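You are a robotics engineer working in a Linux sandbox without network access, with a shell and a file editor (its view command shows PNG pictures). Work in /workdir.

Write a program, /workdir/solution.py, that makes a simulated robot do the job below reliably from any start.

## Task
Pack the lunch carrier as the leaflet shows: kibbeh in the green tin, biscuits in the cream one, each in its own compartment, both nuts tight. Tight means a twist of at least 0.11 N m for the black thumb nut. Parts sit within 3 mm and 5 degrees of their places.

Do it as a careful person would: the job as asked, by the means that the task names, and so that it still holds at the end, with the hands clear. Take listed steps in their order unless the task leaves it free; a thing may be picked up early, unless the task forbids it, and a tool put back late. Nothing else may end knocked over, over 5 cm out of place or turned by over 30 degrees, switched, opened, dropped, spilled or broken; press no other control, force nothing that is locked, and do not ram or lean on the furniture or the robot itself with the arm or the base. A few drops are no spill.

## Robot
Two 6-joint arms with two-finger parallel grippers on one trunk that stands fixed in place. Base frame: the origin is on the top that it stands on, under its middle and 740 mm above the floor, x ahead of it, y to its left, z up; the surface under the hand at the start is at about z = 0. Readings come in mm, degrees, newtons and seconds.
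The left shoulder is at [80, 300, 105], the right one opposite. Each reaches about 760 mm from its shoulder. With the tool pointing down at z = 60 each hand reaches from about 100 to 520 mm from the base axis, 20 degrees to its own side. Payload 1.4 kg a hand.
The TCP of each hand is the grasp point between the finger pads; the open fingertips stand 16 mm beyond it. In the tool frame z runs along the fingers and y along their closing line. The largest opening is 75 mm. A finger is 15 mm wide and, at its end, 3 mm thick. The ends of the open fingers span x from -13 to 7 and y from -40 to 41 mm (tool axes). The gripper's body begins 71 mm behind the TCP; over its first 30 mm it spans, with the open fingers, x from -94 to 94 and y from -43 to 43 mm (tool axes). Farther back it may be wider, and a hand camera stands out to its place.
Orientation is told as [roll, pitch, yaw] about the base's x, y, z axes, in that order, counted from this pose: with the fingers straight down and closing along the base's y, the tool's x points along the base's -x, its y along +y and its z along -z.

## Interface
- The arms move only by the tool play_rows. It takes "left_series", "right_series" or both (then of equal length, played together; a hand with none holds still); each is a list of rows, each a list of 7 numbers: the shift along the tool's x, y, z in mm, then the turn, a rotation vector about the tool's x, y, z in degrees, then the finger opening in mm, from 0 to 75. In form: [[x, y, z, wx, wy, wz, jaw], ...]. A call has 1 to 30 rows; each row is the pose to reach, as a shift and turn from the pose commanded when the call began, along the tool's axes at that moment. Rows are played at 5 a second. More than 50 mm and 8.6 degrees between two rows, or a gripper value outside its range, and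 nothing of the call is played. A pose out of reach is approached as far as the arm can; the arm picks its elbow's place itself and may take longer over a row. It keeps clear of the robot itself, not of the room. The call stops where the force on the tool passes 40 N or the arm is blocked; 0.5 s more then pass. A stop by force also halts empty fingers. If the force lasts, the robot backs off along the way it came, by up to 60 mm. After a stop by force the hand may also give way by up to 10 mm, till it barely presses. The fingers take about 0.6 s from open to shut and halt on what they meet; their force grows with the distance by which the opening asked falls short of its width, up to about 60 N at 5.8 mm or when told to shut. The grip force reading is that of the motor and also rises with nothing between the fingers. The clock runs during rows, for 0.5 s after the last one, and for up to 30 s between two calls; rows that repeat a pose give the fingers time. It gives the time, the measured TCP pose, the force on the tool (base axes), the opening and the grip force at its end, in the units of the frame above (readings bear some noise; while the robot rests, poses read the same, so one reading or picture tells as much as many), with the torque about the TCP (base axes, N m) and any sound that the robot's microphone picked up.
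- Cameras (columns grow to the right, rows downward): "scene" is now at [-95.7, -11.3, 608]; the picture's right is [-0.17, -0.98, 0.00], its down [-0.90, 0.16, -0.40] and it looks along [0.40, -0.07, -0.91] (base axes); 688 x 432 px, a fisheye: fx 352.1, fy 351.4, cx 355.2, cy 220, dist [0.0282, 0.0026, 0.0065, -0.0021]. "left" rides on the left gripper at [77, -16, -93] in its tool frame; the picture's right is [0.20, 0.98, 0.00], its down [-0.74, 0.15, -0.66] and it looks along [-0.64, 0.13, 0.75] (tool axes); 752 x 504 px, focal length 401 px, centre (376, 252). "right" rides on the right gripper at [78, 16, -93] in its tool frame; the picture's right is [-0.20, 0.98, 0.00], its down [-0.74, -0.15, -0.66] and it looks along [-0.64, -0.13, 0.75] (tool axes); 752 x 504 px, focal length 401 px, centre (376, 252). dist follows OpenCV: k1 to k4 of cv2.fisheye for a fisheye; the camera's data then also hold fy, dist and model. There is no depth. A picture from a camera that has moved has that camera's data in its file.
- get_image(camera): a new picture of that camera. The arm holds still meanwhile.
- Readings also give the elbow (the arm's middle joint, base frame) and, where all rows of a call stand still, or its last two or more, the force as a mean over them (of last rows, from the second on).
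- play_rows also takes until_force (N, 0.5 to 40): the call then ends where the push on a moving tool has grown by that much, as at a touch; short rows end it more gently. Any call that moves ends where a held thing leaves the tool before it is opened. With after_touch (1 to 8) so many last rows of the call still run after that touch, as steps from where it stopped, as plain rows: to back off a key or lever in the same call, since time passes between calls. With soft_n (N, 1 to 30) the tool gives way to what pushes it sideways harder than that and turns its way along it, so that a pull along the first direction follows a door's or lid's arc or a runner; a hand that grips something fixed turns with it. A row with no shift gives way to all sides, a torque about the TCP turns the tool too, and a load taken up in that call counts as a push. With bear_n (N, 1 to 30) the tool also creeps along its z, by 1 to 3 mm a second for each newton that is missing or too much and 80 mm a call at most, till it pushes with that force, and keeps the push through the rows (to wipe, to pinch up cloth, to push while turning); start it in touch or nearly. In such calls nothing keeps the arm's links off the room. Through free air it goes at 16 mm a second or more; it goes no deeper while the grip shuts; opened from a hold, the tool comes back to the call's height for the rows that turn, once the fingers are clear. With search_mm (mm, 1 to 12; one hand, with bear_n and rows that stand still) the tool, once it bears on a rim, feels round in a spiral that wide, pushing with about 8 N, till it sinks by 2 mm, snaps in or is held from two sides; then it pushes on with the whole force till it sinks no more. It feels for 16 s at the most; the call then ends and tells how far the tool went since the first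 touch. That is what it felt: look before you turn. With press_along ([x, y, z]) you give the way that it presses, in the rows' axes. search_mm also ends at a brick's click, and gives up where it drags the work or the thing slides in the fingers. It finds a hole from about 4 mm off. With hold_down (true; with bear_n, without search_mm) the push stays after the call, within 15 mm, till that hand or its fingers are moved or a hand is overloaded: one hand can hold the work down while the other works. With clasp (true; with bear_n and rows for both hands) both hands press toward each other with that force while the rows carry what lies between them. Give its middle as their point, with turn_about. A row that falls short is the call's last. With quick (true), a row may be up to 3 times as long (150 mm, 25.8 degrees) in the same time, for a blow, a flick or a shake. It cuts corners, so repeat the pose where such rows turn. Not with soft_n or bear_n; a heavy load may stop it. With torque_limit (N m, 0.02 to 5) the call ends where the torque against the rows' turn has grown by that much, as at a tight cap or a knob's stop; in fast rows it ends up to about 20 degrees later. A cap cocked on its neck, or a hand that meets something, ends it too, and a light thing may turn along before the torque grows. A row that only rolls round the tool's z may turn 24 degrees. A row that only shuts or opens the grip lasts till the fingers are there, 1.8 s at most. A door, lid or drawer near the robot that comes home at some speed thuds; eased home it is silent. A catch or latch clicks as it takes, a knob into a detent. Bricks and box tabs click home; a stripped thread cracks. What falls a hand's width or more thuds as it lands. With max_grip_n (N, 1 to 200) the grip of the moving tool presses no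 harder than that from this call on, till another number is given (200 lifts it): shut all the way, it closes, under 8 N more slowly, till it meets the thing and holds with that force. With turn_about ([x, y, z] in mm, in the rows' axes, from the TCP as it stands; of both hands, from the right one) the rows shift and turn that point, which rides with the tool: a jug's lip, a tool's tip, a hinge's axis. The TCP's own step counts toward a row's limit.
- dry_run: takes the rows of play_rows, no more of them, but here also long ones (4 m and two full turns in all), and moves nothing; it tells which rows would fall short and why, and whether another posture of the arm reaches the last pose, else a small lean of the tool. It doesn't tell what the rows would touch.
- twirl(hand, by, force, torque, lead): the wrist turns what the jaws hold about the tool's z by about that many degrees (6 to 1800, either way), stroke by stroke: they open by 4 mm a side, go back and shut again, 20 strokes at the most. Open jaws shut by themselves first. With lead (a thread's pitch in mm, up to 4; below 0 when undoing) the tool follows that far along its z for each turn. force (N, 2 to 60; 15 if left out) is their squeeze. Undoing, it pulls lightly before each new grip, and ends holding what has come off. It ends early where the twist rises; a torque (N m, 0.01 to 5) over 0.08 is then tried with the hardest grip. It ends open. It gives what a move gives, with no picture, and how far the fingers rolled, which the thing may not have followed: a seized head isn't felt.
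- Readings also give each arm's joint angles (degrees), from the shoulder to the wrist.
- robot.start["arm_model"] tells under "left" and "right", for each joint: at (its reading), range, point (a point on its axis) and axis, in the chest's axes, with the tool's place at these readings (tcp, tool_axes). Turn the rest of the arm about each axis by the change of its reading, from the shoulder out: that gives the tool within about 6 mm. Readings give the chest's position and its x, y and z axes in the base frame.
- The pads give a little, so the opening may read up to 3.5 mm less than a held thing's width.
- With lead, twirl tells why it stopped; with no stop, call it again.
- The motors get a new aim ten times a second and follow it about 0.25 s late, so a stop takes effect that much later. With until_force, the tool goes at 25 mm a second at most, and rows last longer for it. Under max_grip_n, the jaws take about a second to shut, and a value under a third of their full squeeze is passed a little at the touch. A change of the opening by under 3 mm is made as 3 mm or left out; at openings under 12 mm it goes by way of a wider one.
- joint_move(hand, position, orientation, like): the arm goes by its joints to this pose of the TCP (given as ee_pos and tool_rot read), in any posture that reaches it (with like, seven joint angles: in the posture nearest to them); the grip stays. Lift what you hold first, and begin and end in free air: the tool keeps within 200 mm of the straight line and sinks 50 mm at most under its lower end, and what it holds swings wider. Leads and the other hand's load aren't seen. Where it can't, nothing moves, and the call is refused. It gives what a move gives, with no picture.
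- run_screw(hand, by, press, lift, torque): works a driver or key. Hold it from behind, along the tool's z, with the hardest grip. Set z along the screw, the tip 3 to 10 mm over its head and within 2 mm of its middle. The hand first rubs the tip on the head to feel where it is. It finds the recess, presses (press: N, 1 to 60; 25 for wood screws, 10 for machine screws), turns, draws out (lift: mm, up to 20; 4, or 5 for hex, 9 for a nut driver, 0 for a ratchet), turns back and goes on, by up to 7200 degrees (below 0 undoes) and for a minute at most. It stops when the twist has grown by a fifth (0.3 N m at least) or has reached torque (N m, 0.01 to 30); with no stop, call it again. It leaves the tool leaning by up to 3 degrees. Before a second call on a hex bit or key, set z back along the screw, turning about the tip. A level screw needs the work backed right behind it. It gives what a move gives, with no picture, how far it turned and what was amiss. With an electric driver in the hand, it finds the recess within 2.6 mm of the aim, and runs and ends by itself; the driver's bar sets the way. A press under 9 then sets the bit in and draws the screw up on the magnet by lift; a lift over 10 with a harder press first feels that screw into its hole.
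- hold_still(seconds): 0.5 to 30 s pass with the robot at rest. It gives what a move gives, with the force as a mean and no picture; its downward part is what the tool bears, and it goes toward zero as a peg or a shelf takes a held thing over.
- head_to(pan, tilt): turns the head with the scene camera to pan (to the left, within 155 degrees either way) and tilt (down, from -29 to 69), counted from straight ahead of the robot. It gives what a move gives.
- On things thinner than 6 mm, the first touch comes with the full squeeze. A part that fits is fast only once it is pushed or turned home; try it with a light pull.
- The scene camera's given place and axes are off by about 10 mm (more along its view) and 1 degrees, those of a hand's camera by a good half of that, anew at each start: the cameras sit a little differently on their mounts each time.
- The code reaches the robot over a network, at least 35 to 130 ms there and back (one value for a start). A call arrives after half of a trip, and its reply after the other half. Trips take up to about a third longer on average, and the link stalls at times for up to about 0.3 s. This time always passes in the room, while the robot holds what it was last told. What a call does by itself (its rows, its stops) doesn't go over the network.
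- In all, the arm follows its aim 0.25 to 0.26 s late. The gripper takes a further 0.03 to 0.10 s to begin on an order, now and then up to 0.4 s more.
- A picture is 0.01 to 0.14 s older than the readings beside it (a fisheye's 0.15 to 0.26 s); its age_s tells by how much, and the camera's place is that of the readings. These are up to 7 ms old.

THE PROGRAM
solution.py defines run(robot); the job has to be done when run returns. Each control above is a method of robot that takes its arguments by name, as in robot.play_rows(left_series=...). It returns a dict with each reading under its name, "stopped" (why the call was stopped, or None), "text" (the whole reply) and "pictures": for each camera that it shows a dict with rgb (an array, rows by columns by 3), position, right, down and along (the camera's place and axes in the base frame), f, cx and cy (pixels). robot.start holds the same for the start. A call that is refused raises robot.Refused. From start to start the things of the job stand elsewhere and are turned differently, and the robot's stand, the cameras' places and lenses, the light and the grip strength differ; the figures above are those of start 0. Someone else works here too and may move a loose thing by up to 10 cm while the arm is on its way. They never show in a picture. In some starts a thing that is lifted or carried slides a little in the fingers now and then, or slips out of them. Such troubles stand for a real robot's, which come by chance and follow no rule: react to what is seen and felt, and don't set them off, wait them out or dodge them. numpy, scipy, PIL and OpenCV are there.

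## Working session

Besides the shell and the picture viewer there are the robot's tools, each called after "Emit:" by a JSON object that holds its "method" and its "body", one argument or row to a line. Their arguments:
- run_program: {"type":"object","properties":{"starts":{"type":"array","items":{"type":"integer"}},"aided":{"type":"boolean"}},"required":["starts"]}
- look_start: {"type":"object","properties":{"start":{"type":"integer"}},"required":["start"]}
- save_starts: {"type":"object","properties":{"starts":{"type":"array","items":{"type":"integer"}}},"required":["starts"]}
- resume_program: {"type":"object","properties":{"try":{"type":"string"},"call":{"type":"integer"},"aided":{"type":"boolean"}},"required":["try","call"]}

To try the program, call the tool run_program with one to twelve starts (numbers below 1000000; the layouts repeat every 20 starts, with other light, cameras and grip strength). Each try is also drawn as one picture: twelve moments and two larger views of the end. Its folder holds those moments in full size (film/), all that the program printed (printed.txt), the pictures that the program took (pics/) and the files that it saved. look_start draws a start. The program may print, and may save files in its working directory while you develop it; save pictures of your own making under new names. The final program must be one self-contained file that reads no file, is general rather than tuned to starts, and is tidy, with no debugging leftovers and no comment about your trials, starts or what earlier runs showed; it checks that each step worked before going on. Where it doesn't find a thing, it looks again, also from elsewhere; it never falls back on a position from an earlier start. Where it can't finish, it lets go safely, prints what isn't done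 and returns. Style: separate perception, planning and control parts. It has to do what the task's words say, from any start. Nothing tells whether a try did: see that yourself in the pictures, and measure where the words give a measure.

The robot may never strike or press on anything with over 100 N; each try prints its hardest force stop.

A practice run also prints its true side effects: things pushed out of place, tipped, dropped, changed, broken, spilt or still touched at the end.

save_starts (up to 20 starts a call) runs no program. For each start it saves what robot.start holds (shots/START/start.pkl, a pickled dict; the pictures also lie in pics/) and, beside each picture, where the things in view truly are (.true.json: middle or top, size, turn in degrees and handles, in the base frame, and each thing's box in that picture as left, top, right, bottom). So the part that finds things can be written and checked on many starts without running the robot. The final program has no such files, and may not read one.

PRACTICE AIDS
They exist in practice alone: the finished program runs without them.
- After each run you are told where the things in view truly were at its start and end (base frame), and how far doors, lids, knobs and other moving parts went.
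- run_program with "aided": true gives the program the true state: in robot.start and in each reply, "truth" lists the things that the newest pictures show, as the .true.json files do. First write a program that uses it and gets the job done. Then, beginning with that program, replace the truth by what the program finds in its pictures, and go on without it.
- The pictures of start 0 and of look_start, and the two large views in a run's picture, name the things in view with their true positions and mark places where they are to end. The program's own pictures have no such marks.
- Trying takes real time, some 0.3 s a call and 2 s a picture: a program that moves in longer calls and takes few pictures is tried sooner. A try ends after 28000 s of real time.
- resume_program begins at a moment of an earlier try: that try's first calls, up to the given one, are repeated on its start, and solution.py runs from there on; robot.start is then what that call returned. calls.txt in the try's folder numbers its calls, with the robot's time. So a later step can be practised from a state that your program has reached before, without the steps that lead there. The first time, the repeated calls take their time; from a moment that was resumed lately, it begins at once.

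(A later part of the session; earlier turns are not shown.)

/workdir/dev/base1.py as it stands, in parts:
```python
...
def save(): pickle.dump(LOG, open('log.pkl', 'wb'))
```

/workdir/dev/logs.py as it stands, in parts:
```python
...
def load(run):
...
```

```bash
cd /workdir; cat dev/exparm.py; cat exp/common.py; cat exp/e15.py; cat dev/devlog.py dev/logs.py dev/show.py mkexp.sh
```

```text
CAL = {0: {'left': [-0.201, -0.29, -0.006, -0.534, -1.598, 4.104, -2.102, 4.423, -2.026], 'right': [0.902, -0.796, 0.19, 0.185, 2.161, -1.781, 1.347, 3.674, -3.358]}}
class XArm:
    def __init__(s, robot, side, cal, jaw=None):
        s.r = robot; s.side = side; s.k = Kinematics(side); s.cal = np.array(cal); s.take(robot.start); s.cmd = s.read.copy(); s.jaw = 75 if jaw is None else jaw
    def true_of(s, T): return shift(*s.cal[6:]) @ s.k.forward(s.k.solve(T) + s.cal[:6])
    def read_of(s, T): return s.k.forward(s.k.solve(shift(*-s.cal[6:]) @ T) - s.cal[:6])
    @property
    def pose(s): return s.true_of(s.read)
    @property
    def aim(s): return s.true_of(s.cmd)
    def take(s, o):
        s.o = o; a = o[s.side+'_tool_rot']; s.read = pose_of(about_z(a[2]) @ about_y(a[1]) @ about_x(a[0]) @ TOOL_DOWN, o[s.side+'_ee_pos'])
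    def show(s, tag=''):
        o = s.o; extra = [f'{k}: {v}' for k, v in o.items() if 'reach' in k or 'sound' in k or 'hear' in k]
        print(len(s.r.log)-1, tag, s.side[0], 'at', s.pose[:3,3], 'lag', s.read[:3,3]-s.cmd[:3,3], rotation_vector(s.read[:3,:3] @ s.cmd[:3,:3].T), 'F', o[s.side+'_force'], 'M', o[s.side+'_moment'], 'gap', o[s.side+'_finger_gap'], o[s.side+'_finger_force'], o['stopped'] or '', *extra)
    def play(s, Ts, jaw=None, tag=None, raw=False, **kw):
        if jaw is not None: s.jaw = jaw
        if not raw: Ts = [s.read_of(T) for T in Ts]
        for i in range(0, len(Ts), 30):
            rows = [[*map(float, untwist(inverse(s.cmd) @ T)), float(s.jaw)] for T in Ts[i:i+30]]
            o = s.r.play_rows(**{s.side+'_series': rows}, **kw); s.take(o); s.cmd = Ts[i:i+30][-1].copy()
            bad = o['stopped'] or any('reach' in k for k in o)
            if bad or (tag is not None and i+30 >= len(Ts)): s.show(tag or '')
            if bad: s.cmd = s.read.copy(); break
        return o
    def grip(s, jaw, n=1, **kw): return s.play([s.cmd]*n, jaw=jaw, raw=True, **kw)
    def line(s, T, step=25, **kw):
        A = s.aim; d, a = gap_between(A, T); n = int(max(1, np.ceil(d/step), np.ceil(a/7)))
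        return s.play([blend(A, T, k/n) for k in range(1, n+1)], **kw)
    def joint(s, T, **kw):
        q0 = s.k.solve(s.cmd); q1 = s.k.solve(s.read_of(T)); n = 1
        assert s.k.margin(q1) > 0, ('unreachable', T[:3,3], q1)
        while True:
            Ts = [s.k.forward(q0+(q1-q0)*k/n) for k in range(n+1)]
            if all(np.all(np.array(gap_between(a, b)) < (40, 8)) for a, b in zip(Ts, Ts[1:])): break
            n += 1
        return s.play(Ts[1:], raw=True, **kw)
    def settle(s, T, n=4, tol=0.3, gain=1.0, tag=None):
        W = s.read_of(T)
        for i in range(n):
            d, a = gap_between(s.read, W)
            if d < tol and a < tol/2: break
            s.play([s.cmd @ twist(gain*untwist(inverse(s.read) @ W))], raw=True)
        if tag: print(len(s.r.log)-1, tag, 'settled', i, 'err', s.read[:3,3]-W[:3,3], rotation_vector(s.read[:3,:3] @ W[:3,:3].T), 'lag', s.read[:3,3]-s.cmd[:3,3])
    def shot(s): s.r.get_image(camera=s.side); print(len(s.r.log)-1, 'picture', s.side)
def tell(r, *names):
    r.get_image(camera='scene')
    print('  truth', [(t['centre'], t['yaw'], t['tilt']) for n in names for t in r.things(n)])
def grasp_pose(place, yaw, pitch=0): return pose_of(tool_turn(yaw, pitch), place)
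def top(r, name):
    r.get_image(camera='scene'); return max(r.things(name), key=lambda t: t['centre'][2])
def servo(r, a, name, goal, yaw=None, n=2):
    for i in range(n):
        t = top(r, name); d = np.array(goal)-t['centre']; P = shift(*d) @ a.pose
        if yaw is not None: P = turned_about(P, np.array(goal, float), [0,0,wrap(yaw-t['yaw'], 180)])
        print('  servo', d, t['yaw'], t['tilt']); a.line(P, step=8); a.settle(P, 2)
def descend(a, dz, tag=None, step=4):
    a.line(shift(z=-dz) @ a.aim, step=step, tag=tag)
def gentle(a, j0=34.5, **kw):
    for j in np.arange(j0, 28, -0.5):
        a.grip(38.5); o = a.grip(j, **kw)
        if o['stopped'] or o[a.side+'_finger_force'] > 1.5: break
    print((float(j), o[a.side+'_finger_gap'], o[a.side+'_finger_force']), end=' ')
def put_tin(r, L, tin, z):
    G = tin @ grasp_pose([0, -20, 21], 90); L.jaw = 20
    L.joint(shift(z=70) @ G); L.line(shift(z=15) @ G); L.settle(shift(z=15) @ G, 2); L.line(G, step=8); L.grip(0)
    L.line(shift(z=60) @ G, step=15); rel = inverse(G) @ tin
    L.joint(grasp_pose([290,250,145], -20)); L.joint(upright([216,31,115], 179) @ inverse(rel))
    servo(r, L, 'enamel', [216,31,116], -1); descend(L, 14, step=2); descend(L, 82-z+1, 'low')
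    L.grip(16); L.line(shift(z=125-z) @ L.aim); L.joint(grasp_pose([260, 300, 170], 0, 15))
def creep(a, T, dz, step=2.5, gain=0.7):
    for k in range(1, int(round(dz/step))+1):
        W0 = a.read_of(shift(z=-(k-1)*step) @ T); W = a.read_of(shift(z=-k*step) @ T)
        e = W0[:3,3]-a.read[:3,3]; e[2] = 0
        a.play([shift(*(gain*e + W[:3,3]-W0[:3,3])) @ a.cmd], raw=True); print(a.read[:3,3]-W[:3,3], end='')
    print()
def nut(r, near, show=True):
    r.get_image(camera='scene'); t = min(r.things('nut'), key=lambda t: length(np.array(t['centre'][:2])-near[:2])); F = r.things('frame')[0]; H = r.things('handle')[0]
    if show: print(' n', *t['centre'], t['yaw'], 'f', *F['centre'][:2], F['yaw'], F['tilt'], 'h', H['centre'][2], H['tilt'])
    return np.array(t['centre'])
def experiment(r):
    R = XArm(r, 'right', CAL[0]['right'], jaw=36)
    R.line(shift(z=18) @ R.aim); R.joint(grasp_pose([150,-30,175], 70, 20)); R.joint(grasp_pose([240,-200,175], 0, 15)); R.jaw = 45
    G = grasp_pose([205,-327,8+19+2], -85, 15); R.joint(shift(z=50) @ G); R.line(shift(z=15) @ G); R.settle(shift(z=15) @ G, 2); R.line(G, step=8); R.grip(0, tag='nut'); R.line(shift(z=60) @ G); R.shot()
    r.get_image(camera='scene'); F = r.things('frame')[0]; p = apply(upright(F['centre'], F['yaw']), [78,0,0]); p[2] = 0
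    R.joint(grasp_pose([260,-150,170], 40, 15)); R.joint(grasp_pose(p+[0,0,150], 55, 15))
    for i in range(2):
        n = nut(r, p); P = shift(*(p+[0,0,131]-n)) @ R.pose; R.line(P); R.settle(P, 2)
    R.shot(); off = R.pose[:3,3]-nut(r, p); print(off)
    creep(R, grasp_pose(p+[0,0,131]+off, 55, 15), 17.5); n = nut(r, p); home = n.copy(); assert n[2] < 116
    for k in range(30):
        at = lambda yaw, c: grasp_pose(c+off, yaw, 15)
        R.grip(36); R.play([at(y, n) for y in np.arange(-23 if k else 55, 98, 20)]+[at(97, n)], quick=True); R.grip(22)
        o = R.play([at(y, n+(97-y)/120*(np.r_[home[:2]-n[:2], -.33])) for y in np.arange(89, -24, -8)], torque_limit=0.1)
        print(k, o['right_force'], o['right_moment'][2], o['time_s'], end=' '); n = nut(r, n)
        if o['stopped'] or n[2] < 107.5: break
    R.shot()

# ---------------- development only ----------------
import pickle, time, traceback
np.set_printoptions(suppress=True, precision=1, linewidth=200)
class Logged:
    def __init__(s, robot):
        s._r = robot; s.start = robot.start; s.Refused = robot.Refused; s.log = [dict(call='start', kw={}, out=s._strip(robot.start))]; s.truth = robot.start.get('truth')
    def _strip(s, o):
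        o = dict(o)
        if o.get('pictures'): o['pictures'] = {k: {a: b for a, b in p.items() if a != 'rgb'} for k, p in o['pictures'].items()}
        return o
    def __getattr__(s, name):
        f = getattr(s._r, name)
        def call(**kw):
            try: o = f(**kw)
            except s._r.Refused as e:
                s.log.append(dict(call=name, kw=kw, refused=str(e))); raise
            s.log.append(dict(call=name, kw=kw, out=s._strip(o)))
            if o.get('truth'): s.truth = o['truth']
            return o
        return call
    def note(s, **kw): s.log[-1].setdefault('notes', []).append(kw)
    def things(s, name):
        t = s.truth; t = t['things'] if isinstance(t, dict) else t
        return [x for x in t if name in x['name']]
def run(robot):
    r = Logged(robot)
    try: experiment(r)
    except Exception: print(traceback.format_exc()[-1500:])
    finally: pickle.dump(r.log, open('log.pkl', 'wb'))
import glob, pickle, re, numpy as np
from PIL import Image
def rundir(run):
    return sorted(glob.glob(f'/workdir/runs/{run}*'))[0]
def load(run):
    d=rundir(run); L=pickle.load(open(d+'/log.pkl','rb'))
    files=sorted(glob.glob(d+'/pics/*.png'), key=lambda f:int(re.match(r'\d+',f.split('/')[-1])[0]))
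    by={k:[f for f in files if f.endswith(k+'.png')] for k in ('left','right','scene')}
    need={k:sum(k in (l.get('out',{}).get('pictures') or {}) for l in L) for k in by}
    for k in by: by[k]=by[k][len(by[k])-need[k]:]
    for l in L:
        for k,p in (l.get('out',{}).get('pictures') or {}).items(): p['file']=by[k].pop(0)
    return L
def rgb(p): return np.array(Image.open(p['file']).convert('RGB'))
import sys; sys.path.insert(0,'/workdir/dev')
import os; os.path.exists("/tmp/a.png") and os.remove("/tmp/a.png")
import logs, numpy as np, cv2
from PIL import Image
# usage: show.py run cols "call[,x0,y0,x1,y1,zoom[,gamma]]" | "call@scale" ...  (hand pictures upright; call = index in my log)
L=logs.load(sys.argv[1]); cols=int(sys.argv[2]); ims=[]
for a in sys.argv[3:]:
    sc=1
    if '@' in a: a,sc=a.split('@'); sc=float(sc)
    v=a.split(','); k,p=list(L[int(v[0])]['out']['pictures'].items())[0]; im=logs.rgb(p)
    if im.shape[0]==504: im=im[::-1,::-1]
    if len(v)>1:
        x0,y0,x1,y1=map(int,v[1:5]); sc=float(v[5]); im=im[y0:y1,x0:x1]
        if len(v)>6: im=(255*(im/255.)**float(v[6])).astype(np.uint8)
    im=cv2.resize(np.ascontiguousarray(im),None,fx=sc,fy=sc,interpolation=cv2.INTER_CUBIC if sc>=1 else cv2.INTER_AREA)
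    cv2.putText(im,v[0]+' '+k,(3,12),0,0.45,(255,0,255),1); ims.append(im)
w=max(i.shape[1] for i in ims); h=max(i.shape[0] for i in ims)
S=np.zeros((h*((len(ims)+cols-1)//cols),w*cols,3),np.uint8)
for k,im in enumerate(ims): S[(k//cols)*h:(k//cols)*h+im.shape[0],(k%cols)*w:(k%cols)*w+im.shape[1]]=im
Image.fromarray(S).save('/tmp/a.png')
#!/bin/bash
# usage: mkexp.sh exp/file.py
cat src/a_geometry.py dev/exparm.py exp/common.py $1 dev/devlog.py > solution.py; python -c "import ast;ast.parse(open('solution.py').read())"
```

```bash
cd /workdir; cat dev/vis0.py; cat dev/dims.py; cat dev/finger_ba2.py; ls shots/0 shots/0/pics; cat shots/0/pics/000_scene.true.json | head -80; cat shots/0/pics/000_scene.json
```

```text
import numpy as np, cv2
from base1 import *
class Pic:
    def __init__(s, rgb, T, f=401.1, cx=375.5, cy=251.5):
        s.rgb = rgb; s.T = T; s.f, s.cx, s.cy = f, cx, cy
        s.img = cv2.GaussianBlur(np.sqrt(rgb.astype(np.float32)*255), (0,0), 0.8)
    def proj(s, C):
        z = np.maximum(C[...,2], 1.0)
        return np.stack([s.cx + s.f*C[...,0]/z, s.cy + s.f*C[...,1]/z], -1)
    def ray(s, uv):
        uv = np.asarray(uv, float)
        return np.stack([(uv[...,0]-s.cx)/s.f, (uv[...,1]-s.cy)/s.f, np.ones(uv.shape[:-1])], -1)
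    def profile(s, uv, n, reach):
        t = np.arange(-reach-1, reach+1.01, 1.0); tan = n[:, ::-1]*[1,-1]; acc = 0
        for k in (-1.5, 0, 1.5):
            xy = (uv[:,None] + k*tan[:,None] + t[None,:,None]*n[:,None]).astype(np.float32)
            acc = acc + cv2.remap(s.img, xy[...,0], xy[...,1], cv2.INTER_LINEAR, borderMode=cv2.BORDER_REPLICATE)
        return np.linalg.norm(acc[:,2:]-acc[:,:-2], axis=2)/6
def peaks(g, reach, K=4):
    m = (g[:,1:-1] > g[:,:-2]) & (g[:,1:-1] >= g[:,2:])
    v = np.where(m, g[:,1:-1], 0); idx = np.argsort(-v, axis=1)[:, :K]; r = np.arange(len(g))[:,None]
    a, b, c = g[r, idx], g[r, idx+1], g[r, idx+2]
    return idx+1-reach + 0.5*(a-c)/np.minimum(a-2*b+c, -1e-6)*(v[r, idx] > 0), v[r, idx]
def app(T, P): return P @ T[:3,:3].T + T[:3,3]
def twist(x): return T_(rv(x[3:6]), x[:3])
def seg(a, b, n):
    t = (np.arange(n)+.5)/n; a = np.array(a, float); b = np.array(b, float)
    return a + t[:,None]*(b-a), np.tile((b-a)/np.linalg.norm(b-a), (n,1))
def circ(c, r, n, a0=0, a1=360):
    a = np.radians(a0+(np.arange(n)+.5)/n*(a1-a0)); z = 0*a
    return np.array(c, float)+r*np.stack([np.cos(a), np.sin(a), z], 1), np.stack([-np.sin(a), np.cos(a), z], 1)
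def cat(L): return tuple(np.concatenate(x) for x in zip(*L))
def normals(pic, C, D):
    uv = pic.proj(C); d = pic.proj(C+0.2*D)-uv; d /= np.linalg.norm(d, axis=1, keepdims=True)+1e-9
    return uv, d[:, ::-1]*[1,-1]
def draw(rgb, uv, col=(255,0,255), z=1):
    for p in uv: cv2.circle(rgb, (int((p[0]+.5)*z*16-8), int((p[1]+.5)*z*16-8)), 16, col, -1, cv2.LINE_AA, 4)
import sys; sys.path.insert(0,'/workdir/dev')
from vis0 import *
from scipy.optimize import least_squares
from PIL import Image
np.set_printoptions(suppress=True,linewidth=170)
EF,XF=pickle.load(open('/workdir/dev/finger3.pkl','rb'))
def finger_mask(pic,M,gap):
    m=np.zeros((504,752),np.uint8)
    V=np.array([[6,0,15],[6,4,15],[-7,0,15],[-7,3,15],[-14,0,5],[6,9,-18],[-54,0,-40],[-54,14,-40],[6,0,-18]]); V2=np.array([[6,0,-18],[6,9,-18],[6,25,-53],[6,0,-80],[6,25,-80],[-70,0,-70],[-54,0,-40],[-54,14,-40]])
    for sg in (1,-1):
        for W in (V,V2): cv2.fillConvexPoly(m,cv2.convexHull(pic.proj(app(inv(M),(W+[0,gap/2,0])*[1,sg,1])).astype(np.int32)),1)
    return cv2.dilate(m,np.ones((7,7)))
def cross_z(P,eye,z): t=(z-P[:,2])/(eye[2]-P[:,2]); return P+t[:,None]*(eye-P)
def hid(P,eye,c,r,z0,z1):
    d=eye-P; t=np.linspace(0,1,40)[None,1:]*np.clip((z1-P[:,2])/d[:,2],0,1)[:,None]
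    Q=P[:,None]+t[...,None]*d[:,None]
    return ((np.hypot(Q[...,0]-c[0],Q[...,1]-c[1])<r-.3)&(Q[...,2]>z0)&(Q[...,2]<z1-.05)).any(1)
def rod(a,b,r,eye,n):
    P,D=seg(a,b,n); s=np.cross(D,eye-P); s/=np.linalg.norm(s,axis=1,keepdims=True)
    return cat([(P+r*s,D),(P-r*s,D)])
def tin(d,eye):
    az=np.degrees(np.arctan2(eye[1],eye[0])); out=[]
    def add(pd,vis=None,k=0): out.append((*pd,np.ones(len(pd[0]),bool) if vis is None else vis))
    add(circ([0,0,d['zr']],d['ro'],30,az+75,az+285)); add(circ([0,0,40],d['ri'],20,az-80,az+80))
    pd=circ([0,0,0],60,12,az-55,az+55); add(pd,np.full(12,np.hypot(*eye[:2])>110))
    for sg in (1,-1):
        for r,n in ((d['re'],20),(d['rh'],10)):
            pd=circ([sg*d['a'],0,d['ze']],r,n); add(pd,~hid(pd[0],eye,[0,0],61,0,40)&((pd[0][:,0]*sg>71.5)))
        e=np.degrees(np.arctan2(eye[1],eye[0]-sg*78)); pd=circ([sg*d['a'],0,d['zb']],d['re'],8,e-70,e+70); add(pd,~hid(pd[0],eye,[0,0],61,0,40)&((pd[0][:,0]*sg>72)))
        for s2 in (1,-1):
            for pd in (seg([sg*5,s2*d['wd'],d['zd']],[sg*54,s2*d['wd'],d['zd']],6),seg([s2*d['wd'],sg*5,d['zd']],[s2*d['wd'],sg*54,d['zd']],6)):
                add(pd,np.hypot(*cross_z(pd[0],eye,40)[:,:2].T)<55)
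    return cat(out)
def frame(d,eye):
    out=[]
    def add(pd,vis=None): out.append((*pd,np.ones(len(pd[0]),bool) if vis is None else vis))
    pd=circ([0,0,d['zp']],63,60); add(pd,abs(pd[0][:,1])>13)
    for sg in (1,-1):
        add(rod([sg*d['a'],0,16],[sg*d['a'],0,106],d['rp'],eye,12))
        e=np.degrees(np.arctan2(eye[1],eye[0]-sg*78)); add(circ([sg*d['a'],0,112],d['rt'],3,e+150,e+210))
        add(seg([sg*88,-8,d['zp']],[sg*88,8,d['zp']],4))
        for s2 in (1,-1): add(seg([sg*65,s2*d['wt'],d['zp']],[sg*86,s2*d['wt'],d['zp']],4))
    return cat(out)
def handle(d,eye):
    out=[]
    def add(pd,vis=None): out.append((*pd,np.ones(len(pd[0]),bool) if vis is None else vis))
    add(rod([-20,0,d['zg']],[20,0,d['zg']],d['rg'],eye,10))
    for sg in (1,-1):
        add(circ([sg*78,0,d['zt']],11,16,90-90*sg-110,90-90*sg+110)); add(circ([sg*78,0,d['zt']],d['rh'],10))
        add(rod([sg*d['xw'],0,10],[sg*d['xw'],0,36],d['rw'],eye,5))
        add(seg([sg*d['xi'],-7,d['zt']],[sg*d['xi'],7,d['zt']],4))
        for s2 in (1,-1): add(seg([sg*42,s2*d['w'],d['zt']],[sg*68,s2*d['w'],d['zt']],5))
    return cat(out)
def lid(d,eye):
    out=[]; az=np.degrees(np.arctan2(eye[1],eye[0]))
    def add(pd,vis=None): out.append((*pd,np.ones(len(pd[0]),bool) if vis is None else vis))
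    add(circ([0,0,d['zt']],60,60)); add(circ([0,0,28],d['rk'],12,az+100,az+260)); add(rod([0,0,21],[0,0,27],d['rk'],eye,2))
    add(circ([0,0,d['zb']],60,16,az-50,az+50))
    return cat(out)
M=dict(tin=(tin,dict(zr=39.5,ro=60,ri=57,a=78,re=9,rh=4,ze=33,zb=21,wd=1,zd=14),'enamel tin',20,dict(ro=.01,re=.01,a=.5)),
 frame=(frame,dict(zp=8,a=78,rp=3,rt=2.3,wt=10),'lunch carrier frame',56,{}),
 handle=(handle,dict(zg=47,rg=7,zt=5,rh=3.7,xw=40,rw=2.5,xi=35,w=9),'carrying handle',27,{}),
 lid=(lid,dict(zt=7,rk=10,zb=3),'carrier lid',14,{}))
kind=sys.argv[1]; fn,d0,tname,hz,fix=M[kind]; keys=list(d0); V=[]
for run,s in (('004',0),('005',3),('005',8),('005',10),('005',19)):
    L=pickle.load(open(f'/workdir/runs/{run}_start{s}/log.pkl','rb')); tr=json.load(open(f'/workdir/shots/{s}/pics/000_scene.true.json'))['things']
    for i,l in enumerate(L):
        if {'green':'tin','cream':'tin'}.get(l['tag'],l['tag'])!=kind: continue
        Mt=cam_mount(l['side'])@twist(XF[2*s+(l['side']=='right')]); pic=Pic(l['pic']['rgb'],l['T']@Mt); pic.mask=finger_mask(pic,Mt,l['gap'])
        ts=[t for t in tr if t['name']==tname]; t=min(ts,key=lambda t:np.linalg.norm(np.array(t['centre'][:2])-app(pic.T,np.array([0,-45,190.]))[:2]))
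        O=T_(rv([0,0,t['yaw']]),np.array(t['centre'])-[0,0,hz]); pic.O=O; pic.C=inv(pic.T)@O; pic.l=l; pic.Mt=Mt; pic.s=s; pic.i=i; V.append(pic)
def pts(pic,C,d,eye=None):
    P,D,vis=fn(d,inv(C)[:3,3] if eye is None else eye); return P,D,vis
def clear(pic,uv):
    u=np.round(uv).astype(int); ok=(u[...,0]>2)&(u[...,0]<749)&(u[...,1]>2)&(u[...,1]<501)
    return ok&(pic.mask[np.clip(u[...,1],0,503),np.clip(u[...,0],0,751)]==0)
for pic in V:
    gx=cv2.Sobel(pic.img,cv2.CV_32F,1,0)/8; gy=cv2.Sobel(pic.img,cv2.CV_32F,0,1)/8
    A=[cv2.GaussianBlur(x.sum(2),(0,0),2.5) for x in (gx*gx,gx*gy,gy*gy)]; best=(-1,)
    G=np.stack(np.meshgrid(np.arange(-24,24.1,1.5),np.arange(-24,24.1,1.5),np.arange(-15,15.1,3),indexing='ij'),-1).reshape(-1,3)
    for yaw in (-5,-2.5,0,2.5,5):
        C=pic.C@twist([0,0,0,0,0,yaw]); P,D,vis=pts(pic,C,d0); P,D=P[vis],D[vis]; uv,n=normals(pic,app(C,P),D@C[:3,:3].T)
        U=pic.proj(app(C,P[None]+G[:,None])); ok=clear(pic,U); u=np.clip(U[...,0].round().astype(int),0,751); w=np.clip(U[...,1].round().astype(int),0,503)
        a,b,c=A[0][w,u],A[1][w,u],A[2][w,u]; e=np.maximum(a*n[:,0]**2+2*b*n[:,0]*n[:,1]+c*n[:,1]**2,0); t=np.sqrt(np.maximum(a+c-e,0)); e=np.sqrt(e)
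        sc=((np.maximum(e-t,0)/(e+3)-.15)*ok).mean(1)
        if sc.max()>best[0]: best=(sc.max(),C@twist([*G[sc.argmax()],0,0,0]))
    pic.C=best[1]
dv=np.array([d0[k] for k in keys],float); dv0=dv.copy(); ds=np.array([fix.get(k,3) for k in keys])
for reach in (10,8,6,5,4,3,3,2,2):
    H=np.diag(1/ds**2); g=(dv0-dv)/ds**2; rec=[]
    for pic in V:
        eye=inv(pic.C)[:3,3]; P,D,vis=pts(pic,pic.C,dict(zip(keys,dv))); uv,n=normals(pic,app(pic.C,P),D@pic.C[:3,:3].T)
        o,w=peaks(pic.profile(uv,n,reach+1),reach+1); k=np.argmax(w*np.exp(-.5*(o/reach*1.5)**2),1); r=np.arange(len(k)); o=o[r,k]; ok=vis&clear(pic,uv)&(w[r,k]>2)
        J=np.array([((pic.proj(app(pic.C@twist(e*1e-3),P))-uv)*n).sum(1)/1e-3 for e in np.eye(6)]).T
        Jd=np.array([((pic.proj(app(pic.C,fn(dict(zip(keys,dv+e*1e-3)),eye)[0]))-uv)*n).sum(1)/1e-3 for e in np.eye(len(dv))]).T
        x=np.zeros(6); P0=np.diag(1/np.array([10,10,10,3,3,3.])**2)
        for _ in range(6):
            W=ok/(1+((o-J@x)/(reach/4))**2); Hx=J.T@(J*W[:,None])+P0; x=np.linalg.solve(Hx,J.T@(W*o))
        Bm=J.T@(Jd*W[:,None]); H+=Jd.T@(Jd*W[:,None])-Bm.T@np.linalg.solve(Hx,Bm); g+=Jd.T@(W*(o-J@x)); rec.append((x,Hx,Bm)); pic.q=(W.sum()/max(1,(vis&clear(pic,uv)).sum()),ok.sum()); pic.sd=np.sqrt(np.diag(inv(Hx)))
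    dd=np.linalg.solve(H,g)*(reach<=6); dv+=dd
    for pic,(x,Hx,Bm) in zip(V,rec): pic.C=pic.C@twist(x-np.linalg.solve(Hx,Bm@dd))
print(dict(zip(keys,np.round(dv,2).tolist())))
S=[]; out=[]
for pic in V:
    Tt=pic.O@inv(pic.C)@inv(pic.Mt); T=pic.l['T']
    out.append(dict(s=pic.s,side=pic.l['side'],q=pic.l['q'],T=T,Tt=Tt,sd=pic.sd,qual=pic.q,O=pic.O,C=pic.C,Mt=pic.Mt,kind=kind))
    if len(sys.argv)>2: print(pic.s,pic.i,pic.l['side'][0],np.round(pic.l['q']).astype(int),'dp',np.round(Tt[:3,3]-T[:3,3],1),'dR',np.round(np.degrees(Rot.from_matrix(Tt[:3,:3]@T[:3,:3].T).as_rotvec()),1),np.round(pic.q,2))
    im=pic.rgb.copy(); P,D,vis=pts(pic,pic.C,dict(zip(keys,dv))); uv=pic.proj(app(pic.C,P)); draw(im,uv[vis&clear(pic,uv)]); S.append(im[::-1,::-1][170:])
pickle.dump(out,open(f'/tmp/poses_{kind}.pkl','wb'))
S=S[::max(1,len(S)//6)][:6]
Image.fromarray(np.vstack([np.hstack(S[i:i+2]) for i in (0,2,4)])).save(f'/tmp/{kind}.png')
import sys; sys.path.insert(0,'/workdir/dev')
from vis0 import *
from scipy.optimize import least_squares
from PIL import Image
np.set_printoptions(suppress=True,linewidth=170)
views=[]  # (pic, side, gap, group)
for s in range(20):
    st=pickle.load(open(f'/workdir/shots/{s}/start.pkl','rb'))
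    for k,side in enumerate(('left','right')): views.append((Pic(st['pictures'][side]['rgb'],None),side,75.,2*s+k))
for run,s in (('004',0),('005',3),('005',8),('005',10),('005',19)):
    L=pickle.load(open(f'/workdir/runs/{run}_start{s}/log.pkl','rb'))
    for i in range(8): views.append((Pic(L[i]['pic']['rgb'],None),L[i]['side'],L[i]['gap'],2*s+i//4))
    for i in (8,9,12): views.append((Pic(L[i]['pic']['rgb'],None),L[i]['side'],L[i]['gap'],2*s+(L[i]['side']=='right')))
del L
views=[w for w in views if w[2]>10]
S0=[([3.9,20.4,-54],[3.9,7.0,-21],12,0),([3.7,5.9,-17],[3.6,2.4,5.5],8,0),([3.4,1.7,8.8],[3.4,0.7,8.8],1,0),([1.2,-.5,8.5],[-5.7,-.4,8.7],3,1),([-12.5,-.7,3.5],[-52,1.4,-40],12,1)]
E0=np.array([[a,b] for a,b,_,_ in S0],float)
B=np.array([np.linalg.svd((b-a)[None])[2][1:] for a,b in E0]); NV=len(S0)*4
def ends(v): return E0+np.einsum('sek,skj->sej',v.reshape(-1,2,2),B)
def model(E,gap):
    return cat([seg((e[0]+[0,gap/2,0])*[1,sg,1],(e[1]+[0,gap/2,0])*[1,sg,1],s[2]) for sg in (1,-1) for e,s in zip(E,S0)])
def valid(gap,eye):
    return np.array([not(s[3] and (sg*eye[1]>gap/2-8 or gap<30)) for sg in (1,-1) for s in S0 for _ in range(s[2])])
sid=np.array([k for sg in (1,-1) for k,s in enumerate(S0) for _ in range(s[2])])
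X=np.zeros((40,7)); v=np.zeros(NV)
def mount(side,x): return cam_mount(side)@twist(x)
def coarse(g,E,blur):
    G=np.stack(np.meshgrid(np.arange(-16,16.1,1),np.arange(-16,16.1,1),np.arange(-30,35.1,2),indexing='ij'),-1).reshape(-1,3).astype(np.float32); sc=0
    for pic,side,gap,gg in views:
        if gg!=g: continue
        pic.f=401.1
        gx=cv2.Sobel(pic.img,cv2.CV_32F,1,0)/8; gy=cv2.Sobel(pic.img,cv2.CV_32F,0,1)/8
        A=[cv2.GaussianBlur(x.sum(2),(0,0),blur) for x in (gx*gx,gx*gy,gy*gy)]
        P,D=model(E,gap); ok=valid(gap,cam_mount(side)[:3,3]); P,D=P[ok],D[ok]; Mi=inv(cam_mount(side)); C=app(Mi,P); uv,n=normals(pic,C,D@Mi[:3,:3].T); n=n.astype(np.float32)
        U=np.round(pic.proj(C[None].astype(np.float32)-G[:,None])).astype(int); u=np.clip(U[...,0],0,751); w=np.clip(U[...,1],0,503)
        a,b,c=A[0][w,u],A[1][w,u],A[2][w,u]; e=np.maximum(a*n[:,0]**2+2*b*n[:,0]*n[:,1]+c*n[:,1]**2,0); t=np.sqrt(np.maximum(a+c-e,0)); e=np.sqrt(e)
        sc=sc+(np.maximum(e-t,0)/(e+4)*(u==U[...,0])*(w==U[...,1])).mean(1)
    X[g]=0; X[g,:3]=G[sc.argmax()]
def ba(groups,reaches,FS):
  global v,X
  vs=[w for w in views if w[3] in groups]
  for reach in reaches:
    data=[]
    for pic,side,gap,g in vs:
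        pic.f=401.1*(1+X[g,6]/100)
        M=mount(side,X[g]); Mi=inv(M); P,D=model(ends(v),gap); uv,n=normals(pic,app(Mi,P),D@Mi[:3,:3].T)
        o,w=peaks(pic.profile(uv,n,reach),reach); k=np.argmax(w*np.exp(-.5*(o/reach)**2),1); r=np.arange(len(k))
        ok=valid(gap,M[:3,3])&(w[r,k]>3)&(uv[:,1]<495)&(uv[:,0]>8)&(uv[:,0]<744)
        data.append((uv+n*o[r,k][:,None],n,ok))
    def res(x,raw=False):
        Xx=x[NV:].reshape(40,7); out=[]; E=ends(x[:NV]); P0=model(E,0)[0]; sg=np.repeat([1,-1],len(P0)//2)
        for (pic,side,gap,g),(t,n,ok) in zip(vs,data):
            pic.f=401.1*(1+Xx[g,6]/100); P=P0.copy(); P[:,1]+=sg*gap/2
            out.append((((pic.proj(app(inv(mount(side,Xx[g])),P))-t)*n).sum(1))[ok])
        out=np.concatenate(out)
        if raw: return out
        out=np.sign(out)*np.sqrt(np.log1p((out/(reach/5))**2))
        return np.concatenate([out,(Xx/[3.5,3.5,7,.4,.4,.4,FS]).ravel(),x[:NV]/10])
    gid=np.concatenate([np.full(d[2].sum(),w[3]) for w,d in zip(vs,data)]+[np.repeat(np.arange(40),7),np.full(NV,-1)])
    def jac(x):
        r0=res(x); J=np.zeros((len(r0),len(x)))
        for k in range(NV): y=x.copy(); y[k]+=1e-4; J[:,k]=(res(y)-r0)/1e-4
        for k in range(7):
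            y=x.copy(); y[NV+k::7]+=1e-4; d=(res(y)-r0)/1e-4; m=gid>=0; J[np.where(m)[0],NV+gid[m]*7+k]=d[m]
        return J
    s=least_squares(res,np.r_[v,X.ravel()],jac,max_nfev=12,x_scale='jac'); v=s.x[:NV]; X=s.x[NV:].reshape(40,7)
    rr=res(s.x,True); ss=np.concatenate([sid[d[2]] for d in data]); gp=np.concatenate([np.full(d[2].sum(),w[2]) for w,d in zip(vs,data)])
  print(reach,round(s.cost),[round(float(np.median(abs(rr[ss==k]))),2) for k in range(len(S0))],'closed',np.median(abs(rr[gp<22])).round(2),(gp<22).sum())
  print(np.round(ends(v),2).tolist())
multi=[0,1,6,7,16,17,20,21,38,39]
E0,X=pickle.load(open('/workdir/dev/finger.pkl','rb'))
ba(range(40),(4,3,3,3,3),0.01)
print(np.round(X,1)[multi]); print(np.round([X.std(0),X[::2].mean(0),X[1::2].mean(0)],2))
pickle.dump((ends(v),X),open('/workdir/dev/finger3.pkl','wb'))
shots/0:
pics
start.pkl

shots/0/pics:
000_left.json
000_left.png
000_left.true.json
000_right.json
000_right.png
000_right.true.json
000_scene.json
000_scene.png
000_scene.true.json
{"time_s": 0.0, "things": [{"name": "lunch carrier frame", "centre": [216.0, 31.0, 56.0], "size": [176.0, 126.0, 112.0], "yaw": -1.0, "tilt": 0, "foot_top_z": [0.0, 112.0], "box": [273, 137, 340, 250]}, {"name": "enamel tin", "centre": [256.0, 302.0, 28.0], "size": [174.0, 120.0, 40.0], "yaw": 120.0, "tilt": 0, "foot_top_z": [8.0, 48.0], "box": [133, 170, 205, 235]}, {"name": "enamel tin", "centre": [426.0, 300.0, 28.0], "size": [174.0, 120.0, 40.0], "yaw": -90.0, "tilt": 0, "foot_top_z": [8.0, 48.0], "box": [139, 106, 215, 165]}, {"name": "kibbeh ball", "centre": [154.0, -101.0, 13.0], "size": [34.0, 34.0, 26.0], "yaw": -18.0, "tilt": 0, "foot_top_z": [0.0, 26.0], "box": [371, 212, 390, 231]}, {"name": "maamoul biscuit", "centre": [237.0, -173.0, 21.0], "size": [34.0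, 34.0, 26.0], "yaw": -90.0, "tilt": 0, "foot_top_z": [8.0, 34.0], "box": [399, 167, 417, 186]}, {"name": "kibbeh ball", "centre": [307.0, -108.0, 21.0], "size": [34.0, 34.0, 26.0], "yaw": -90.0, "tilt": 0, "foot_top_z": [8.0, 34.0], "box": [360, 141, 377, 159]}, {"name": "maamoul biscuit", "centre": [307.0, -173.0, 21.0], "size": [34.0, 34.0, 26.0], "yaw": -90.0, "tilt": 0, "foot_top_z": [8.0, 34.0], "box": [391, 138, 408, 157]}, {"name": "kibbeh ball", "centre": [400.0, 0.0, 13.0], "size": [34.0, 34.0, 26.0], "yaw": 87.0, "tilt": 0, "foot_top_z": [0.0, 26.0], "box": [303, 116, 319, 134]}, {"name": "maamoul biscuit", "centre": [401.0, -169.0, 21.0], "size": [34.0, 34.0, 26.0], "yaw": -36.0, "tilt": 0, "foot_top_z": [8.0, 34.0], "box": [380, 106, 396, 122]}, {"name": "kibbeh ball", "centre": [472.0, 25.0, 13.0], "size": [34.0, 34.0, 26.0], "yaw": -31.0, "tilt": 0, "foot_top_z": [0.0, 26.0], "box": [289, 94, 304, 111]}, {"name": "maamoul biscuit", "centre": [419.0, 132.0, 13.0], "size": [34.0, 34.0, 26.0], "yaw": -26.0, "tilt": 0, "foot_top_z": [0.0, 26.0], "box": [243, 121, 259, 138]}, {"name": "carrier lid", "centre": [425.0, -293.0, 22.0], "size": [120.0, 120.0, 28.0], "yaw": -90.0, "tilt": 0, "foot_top_z": [8.0, 36.0], "box": [412, 82, 464, 123]}, {"name": "carrying handle", "centre": [315.0, -283.0, 35.0], "size": [178.0, 22.0, 54.0], "yaw": -90.0, "tilt": 0, "foot_top_z": [8.0, 62.0], "box": [407, 121, 486, 152]}, {"name": "black thumb nut", "centre": [252.0, -255.0, 18.0], "size": [26.0, 26.0, 19.0], "yaw": 6.0, "tilt": 0, "foot_top_z": [8.0, 27.0], "box": [439, 157, 453, 171]}, {"name": "black thumb nut", "centre": [205.0, -327.0, 18.0], "size": [26.0, 26.0, 19.0], "yaw": -176.0, "tilt": 0, "foot_top_z": [8.0, 27.0], "box": [479, 172, 493, 187]}, {"name": "tin board",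 "centre": [350.0, 300.0, 4.0], "size": [240.0, 310.0, 8.0], "yaw": -90.0, "tilt": 0, "foot_top_z": [0.0, 8.0], "box": [127, 106, 235, 241]}]}{"position": [-95.7, -11.3, 608.0], "right": [-0.1735, -0.9848, 0.0], "down": [-0.9009, 0.1587, -0.404], "along": [0.3979, -0.0701, -0.9148], "f": 352.1, "cx": 355.2, "cy": 220.0, "fy": 351.4, "dist": [0.0282, 0.0026, 0.0065, -0.0021], "model": "fisheye", "age_s": 0.192}
```

View /workdir/start0/pics/000_scene.png

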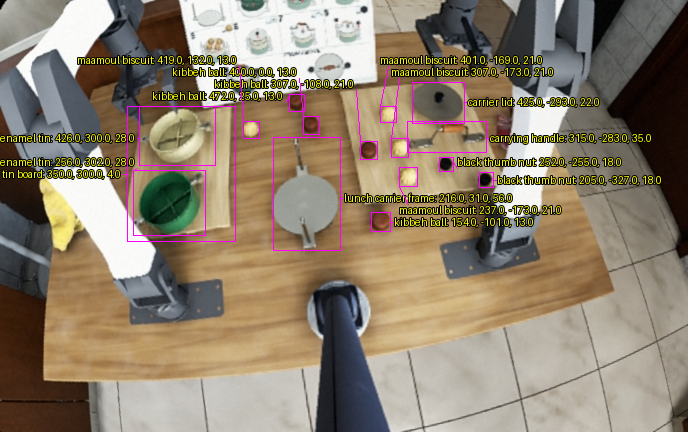

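```bash
cd /workdir; cat > /tmp/sheet.py <<'E'
import sys, pickle, numpy as np, cv2
from PIL import Image
ids=list(map(int,sys.argv[2:])); cols=int(sys.argv[1]); ims=[]
for s in ids:
    st=pickle.load(open(f'/workdir/shots/{s}/start.pkl','rb')); im=st['pictures']['scene']['rgb'][20:340,30:660].copy()
    cv2.putText(im,str(s),(3,15),0,0.6,(255,0,255),2); ims.append(im)
while len(ims)%cols: ims.append(ims[0]*0)
Image.fromarray(np.vstack([np.hstack(ims[i:i+cols]) for i in range(0,len(ims),cols)])).save('/tmp/a.png')
E
python /tmp/sheet.py 3 1 2 3 4 5 6 7 8 9 10 11 12; cp /tmp/a.png /tmp/b.png;  python /tmp/sheet.py 3 13 14 15 16 17 18 19 20 41 23 51 30
```

```text
(no output)
```

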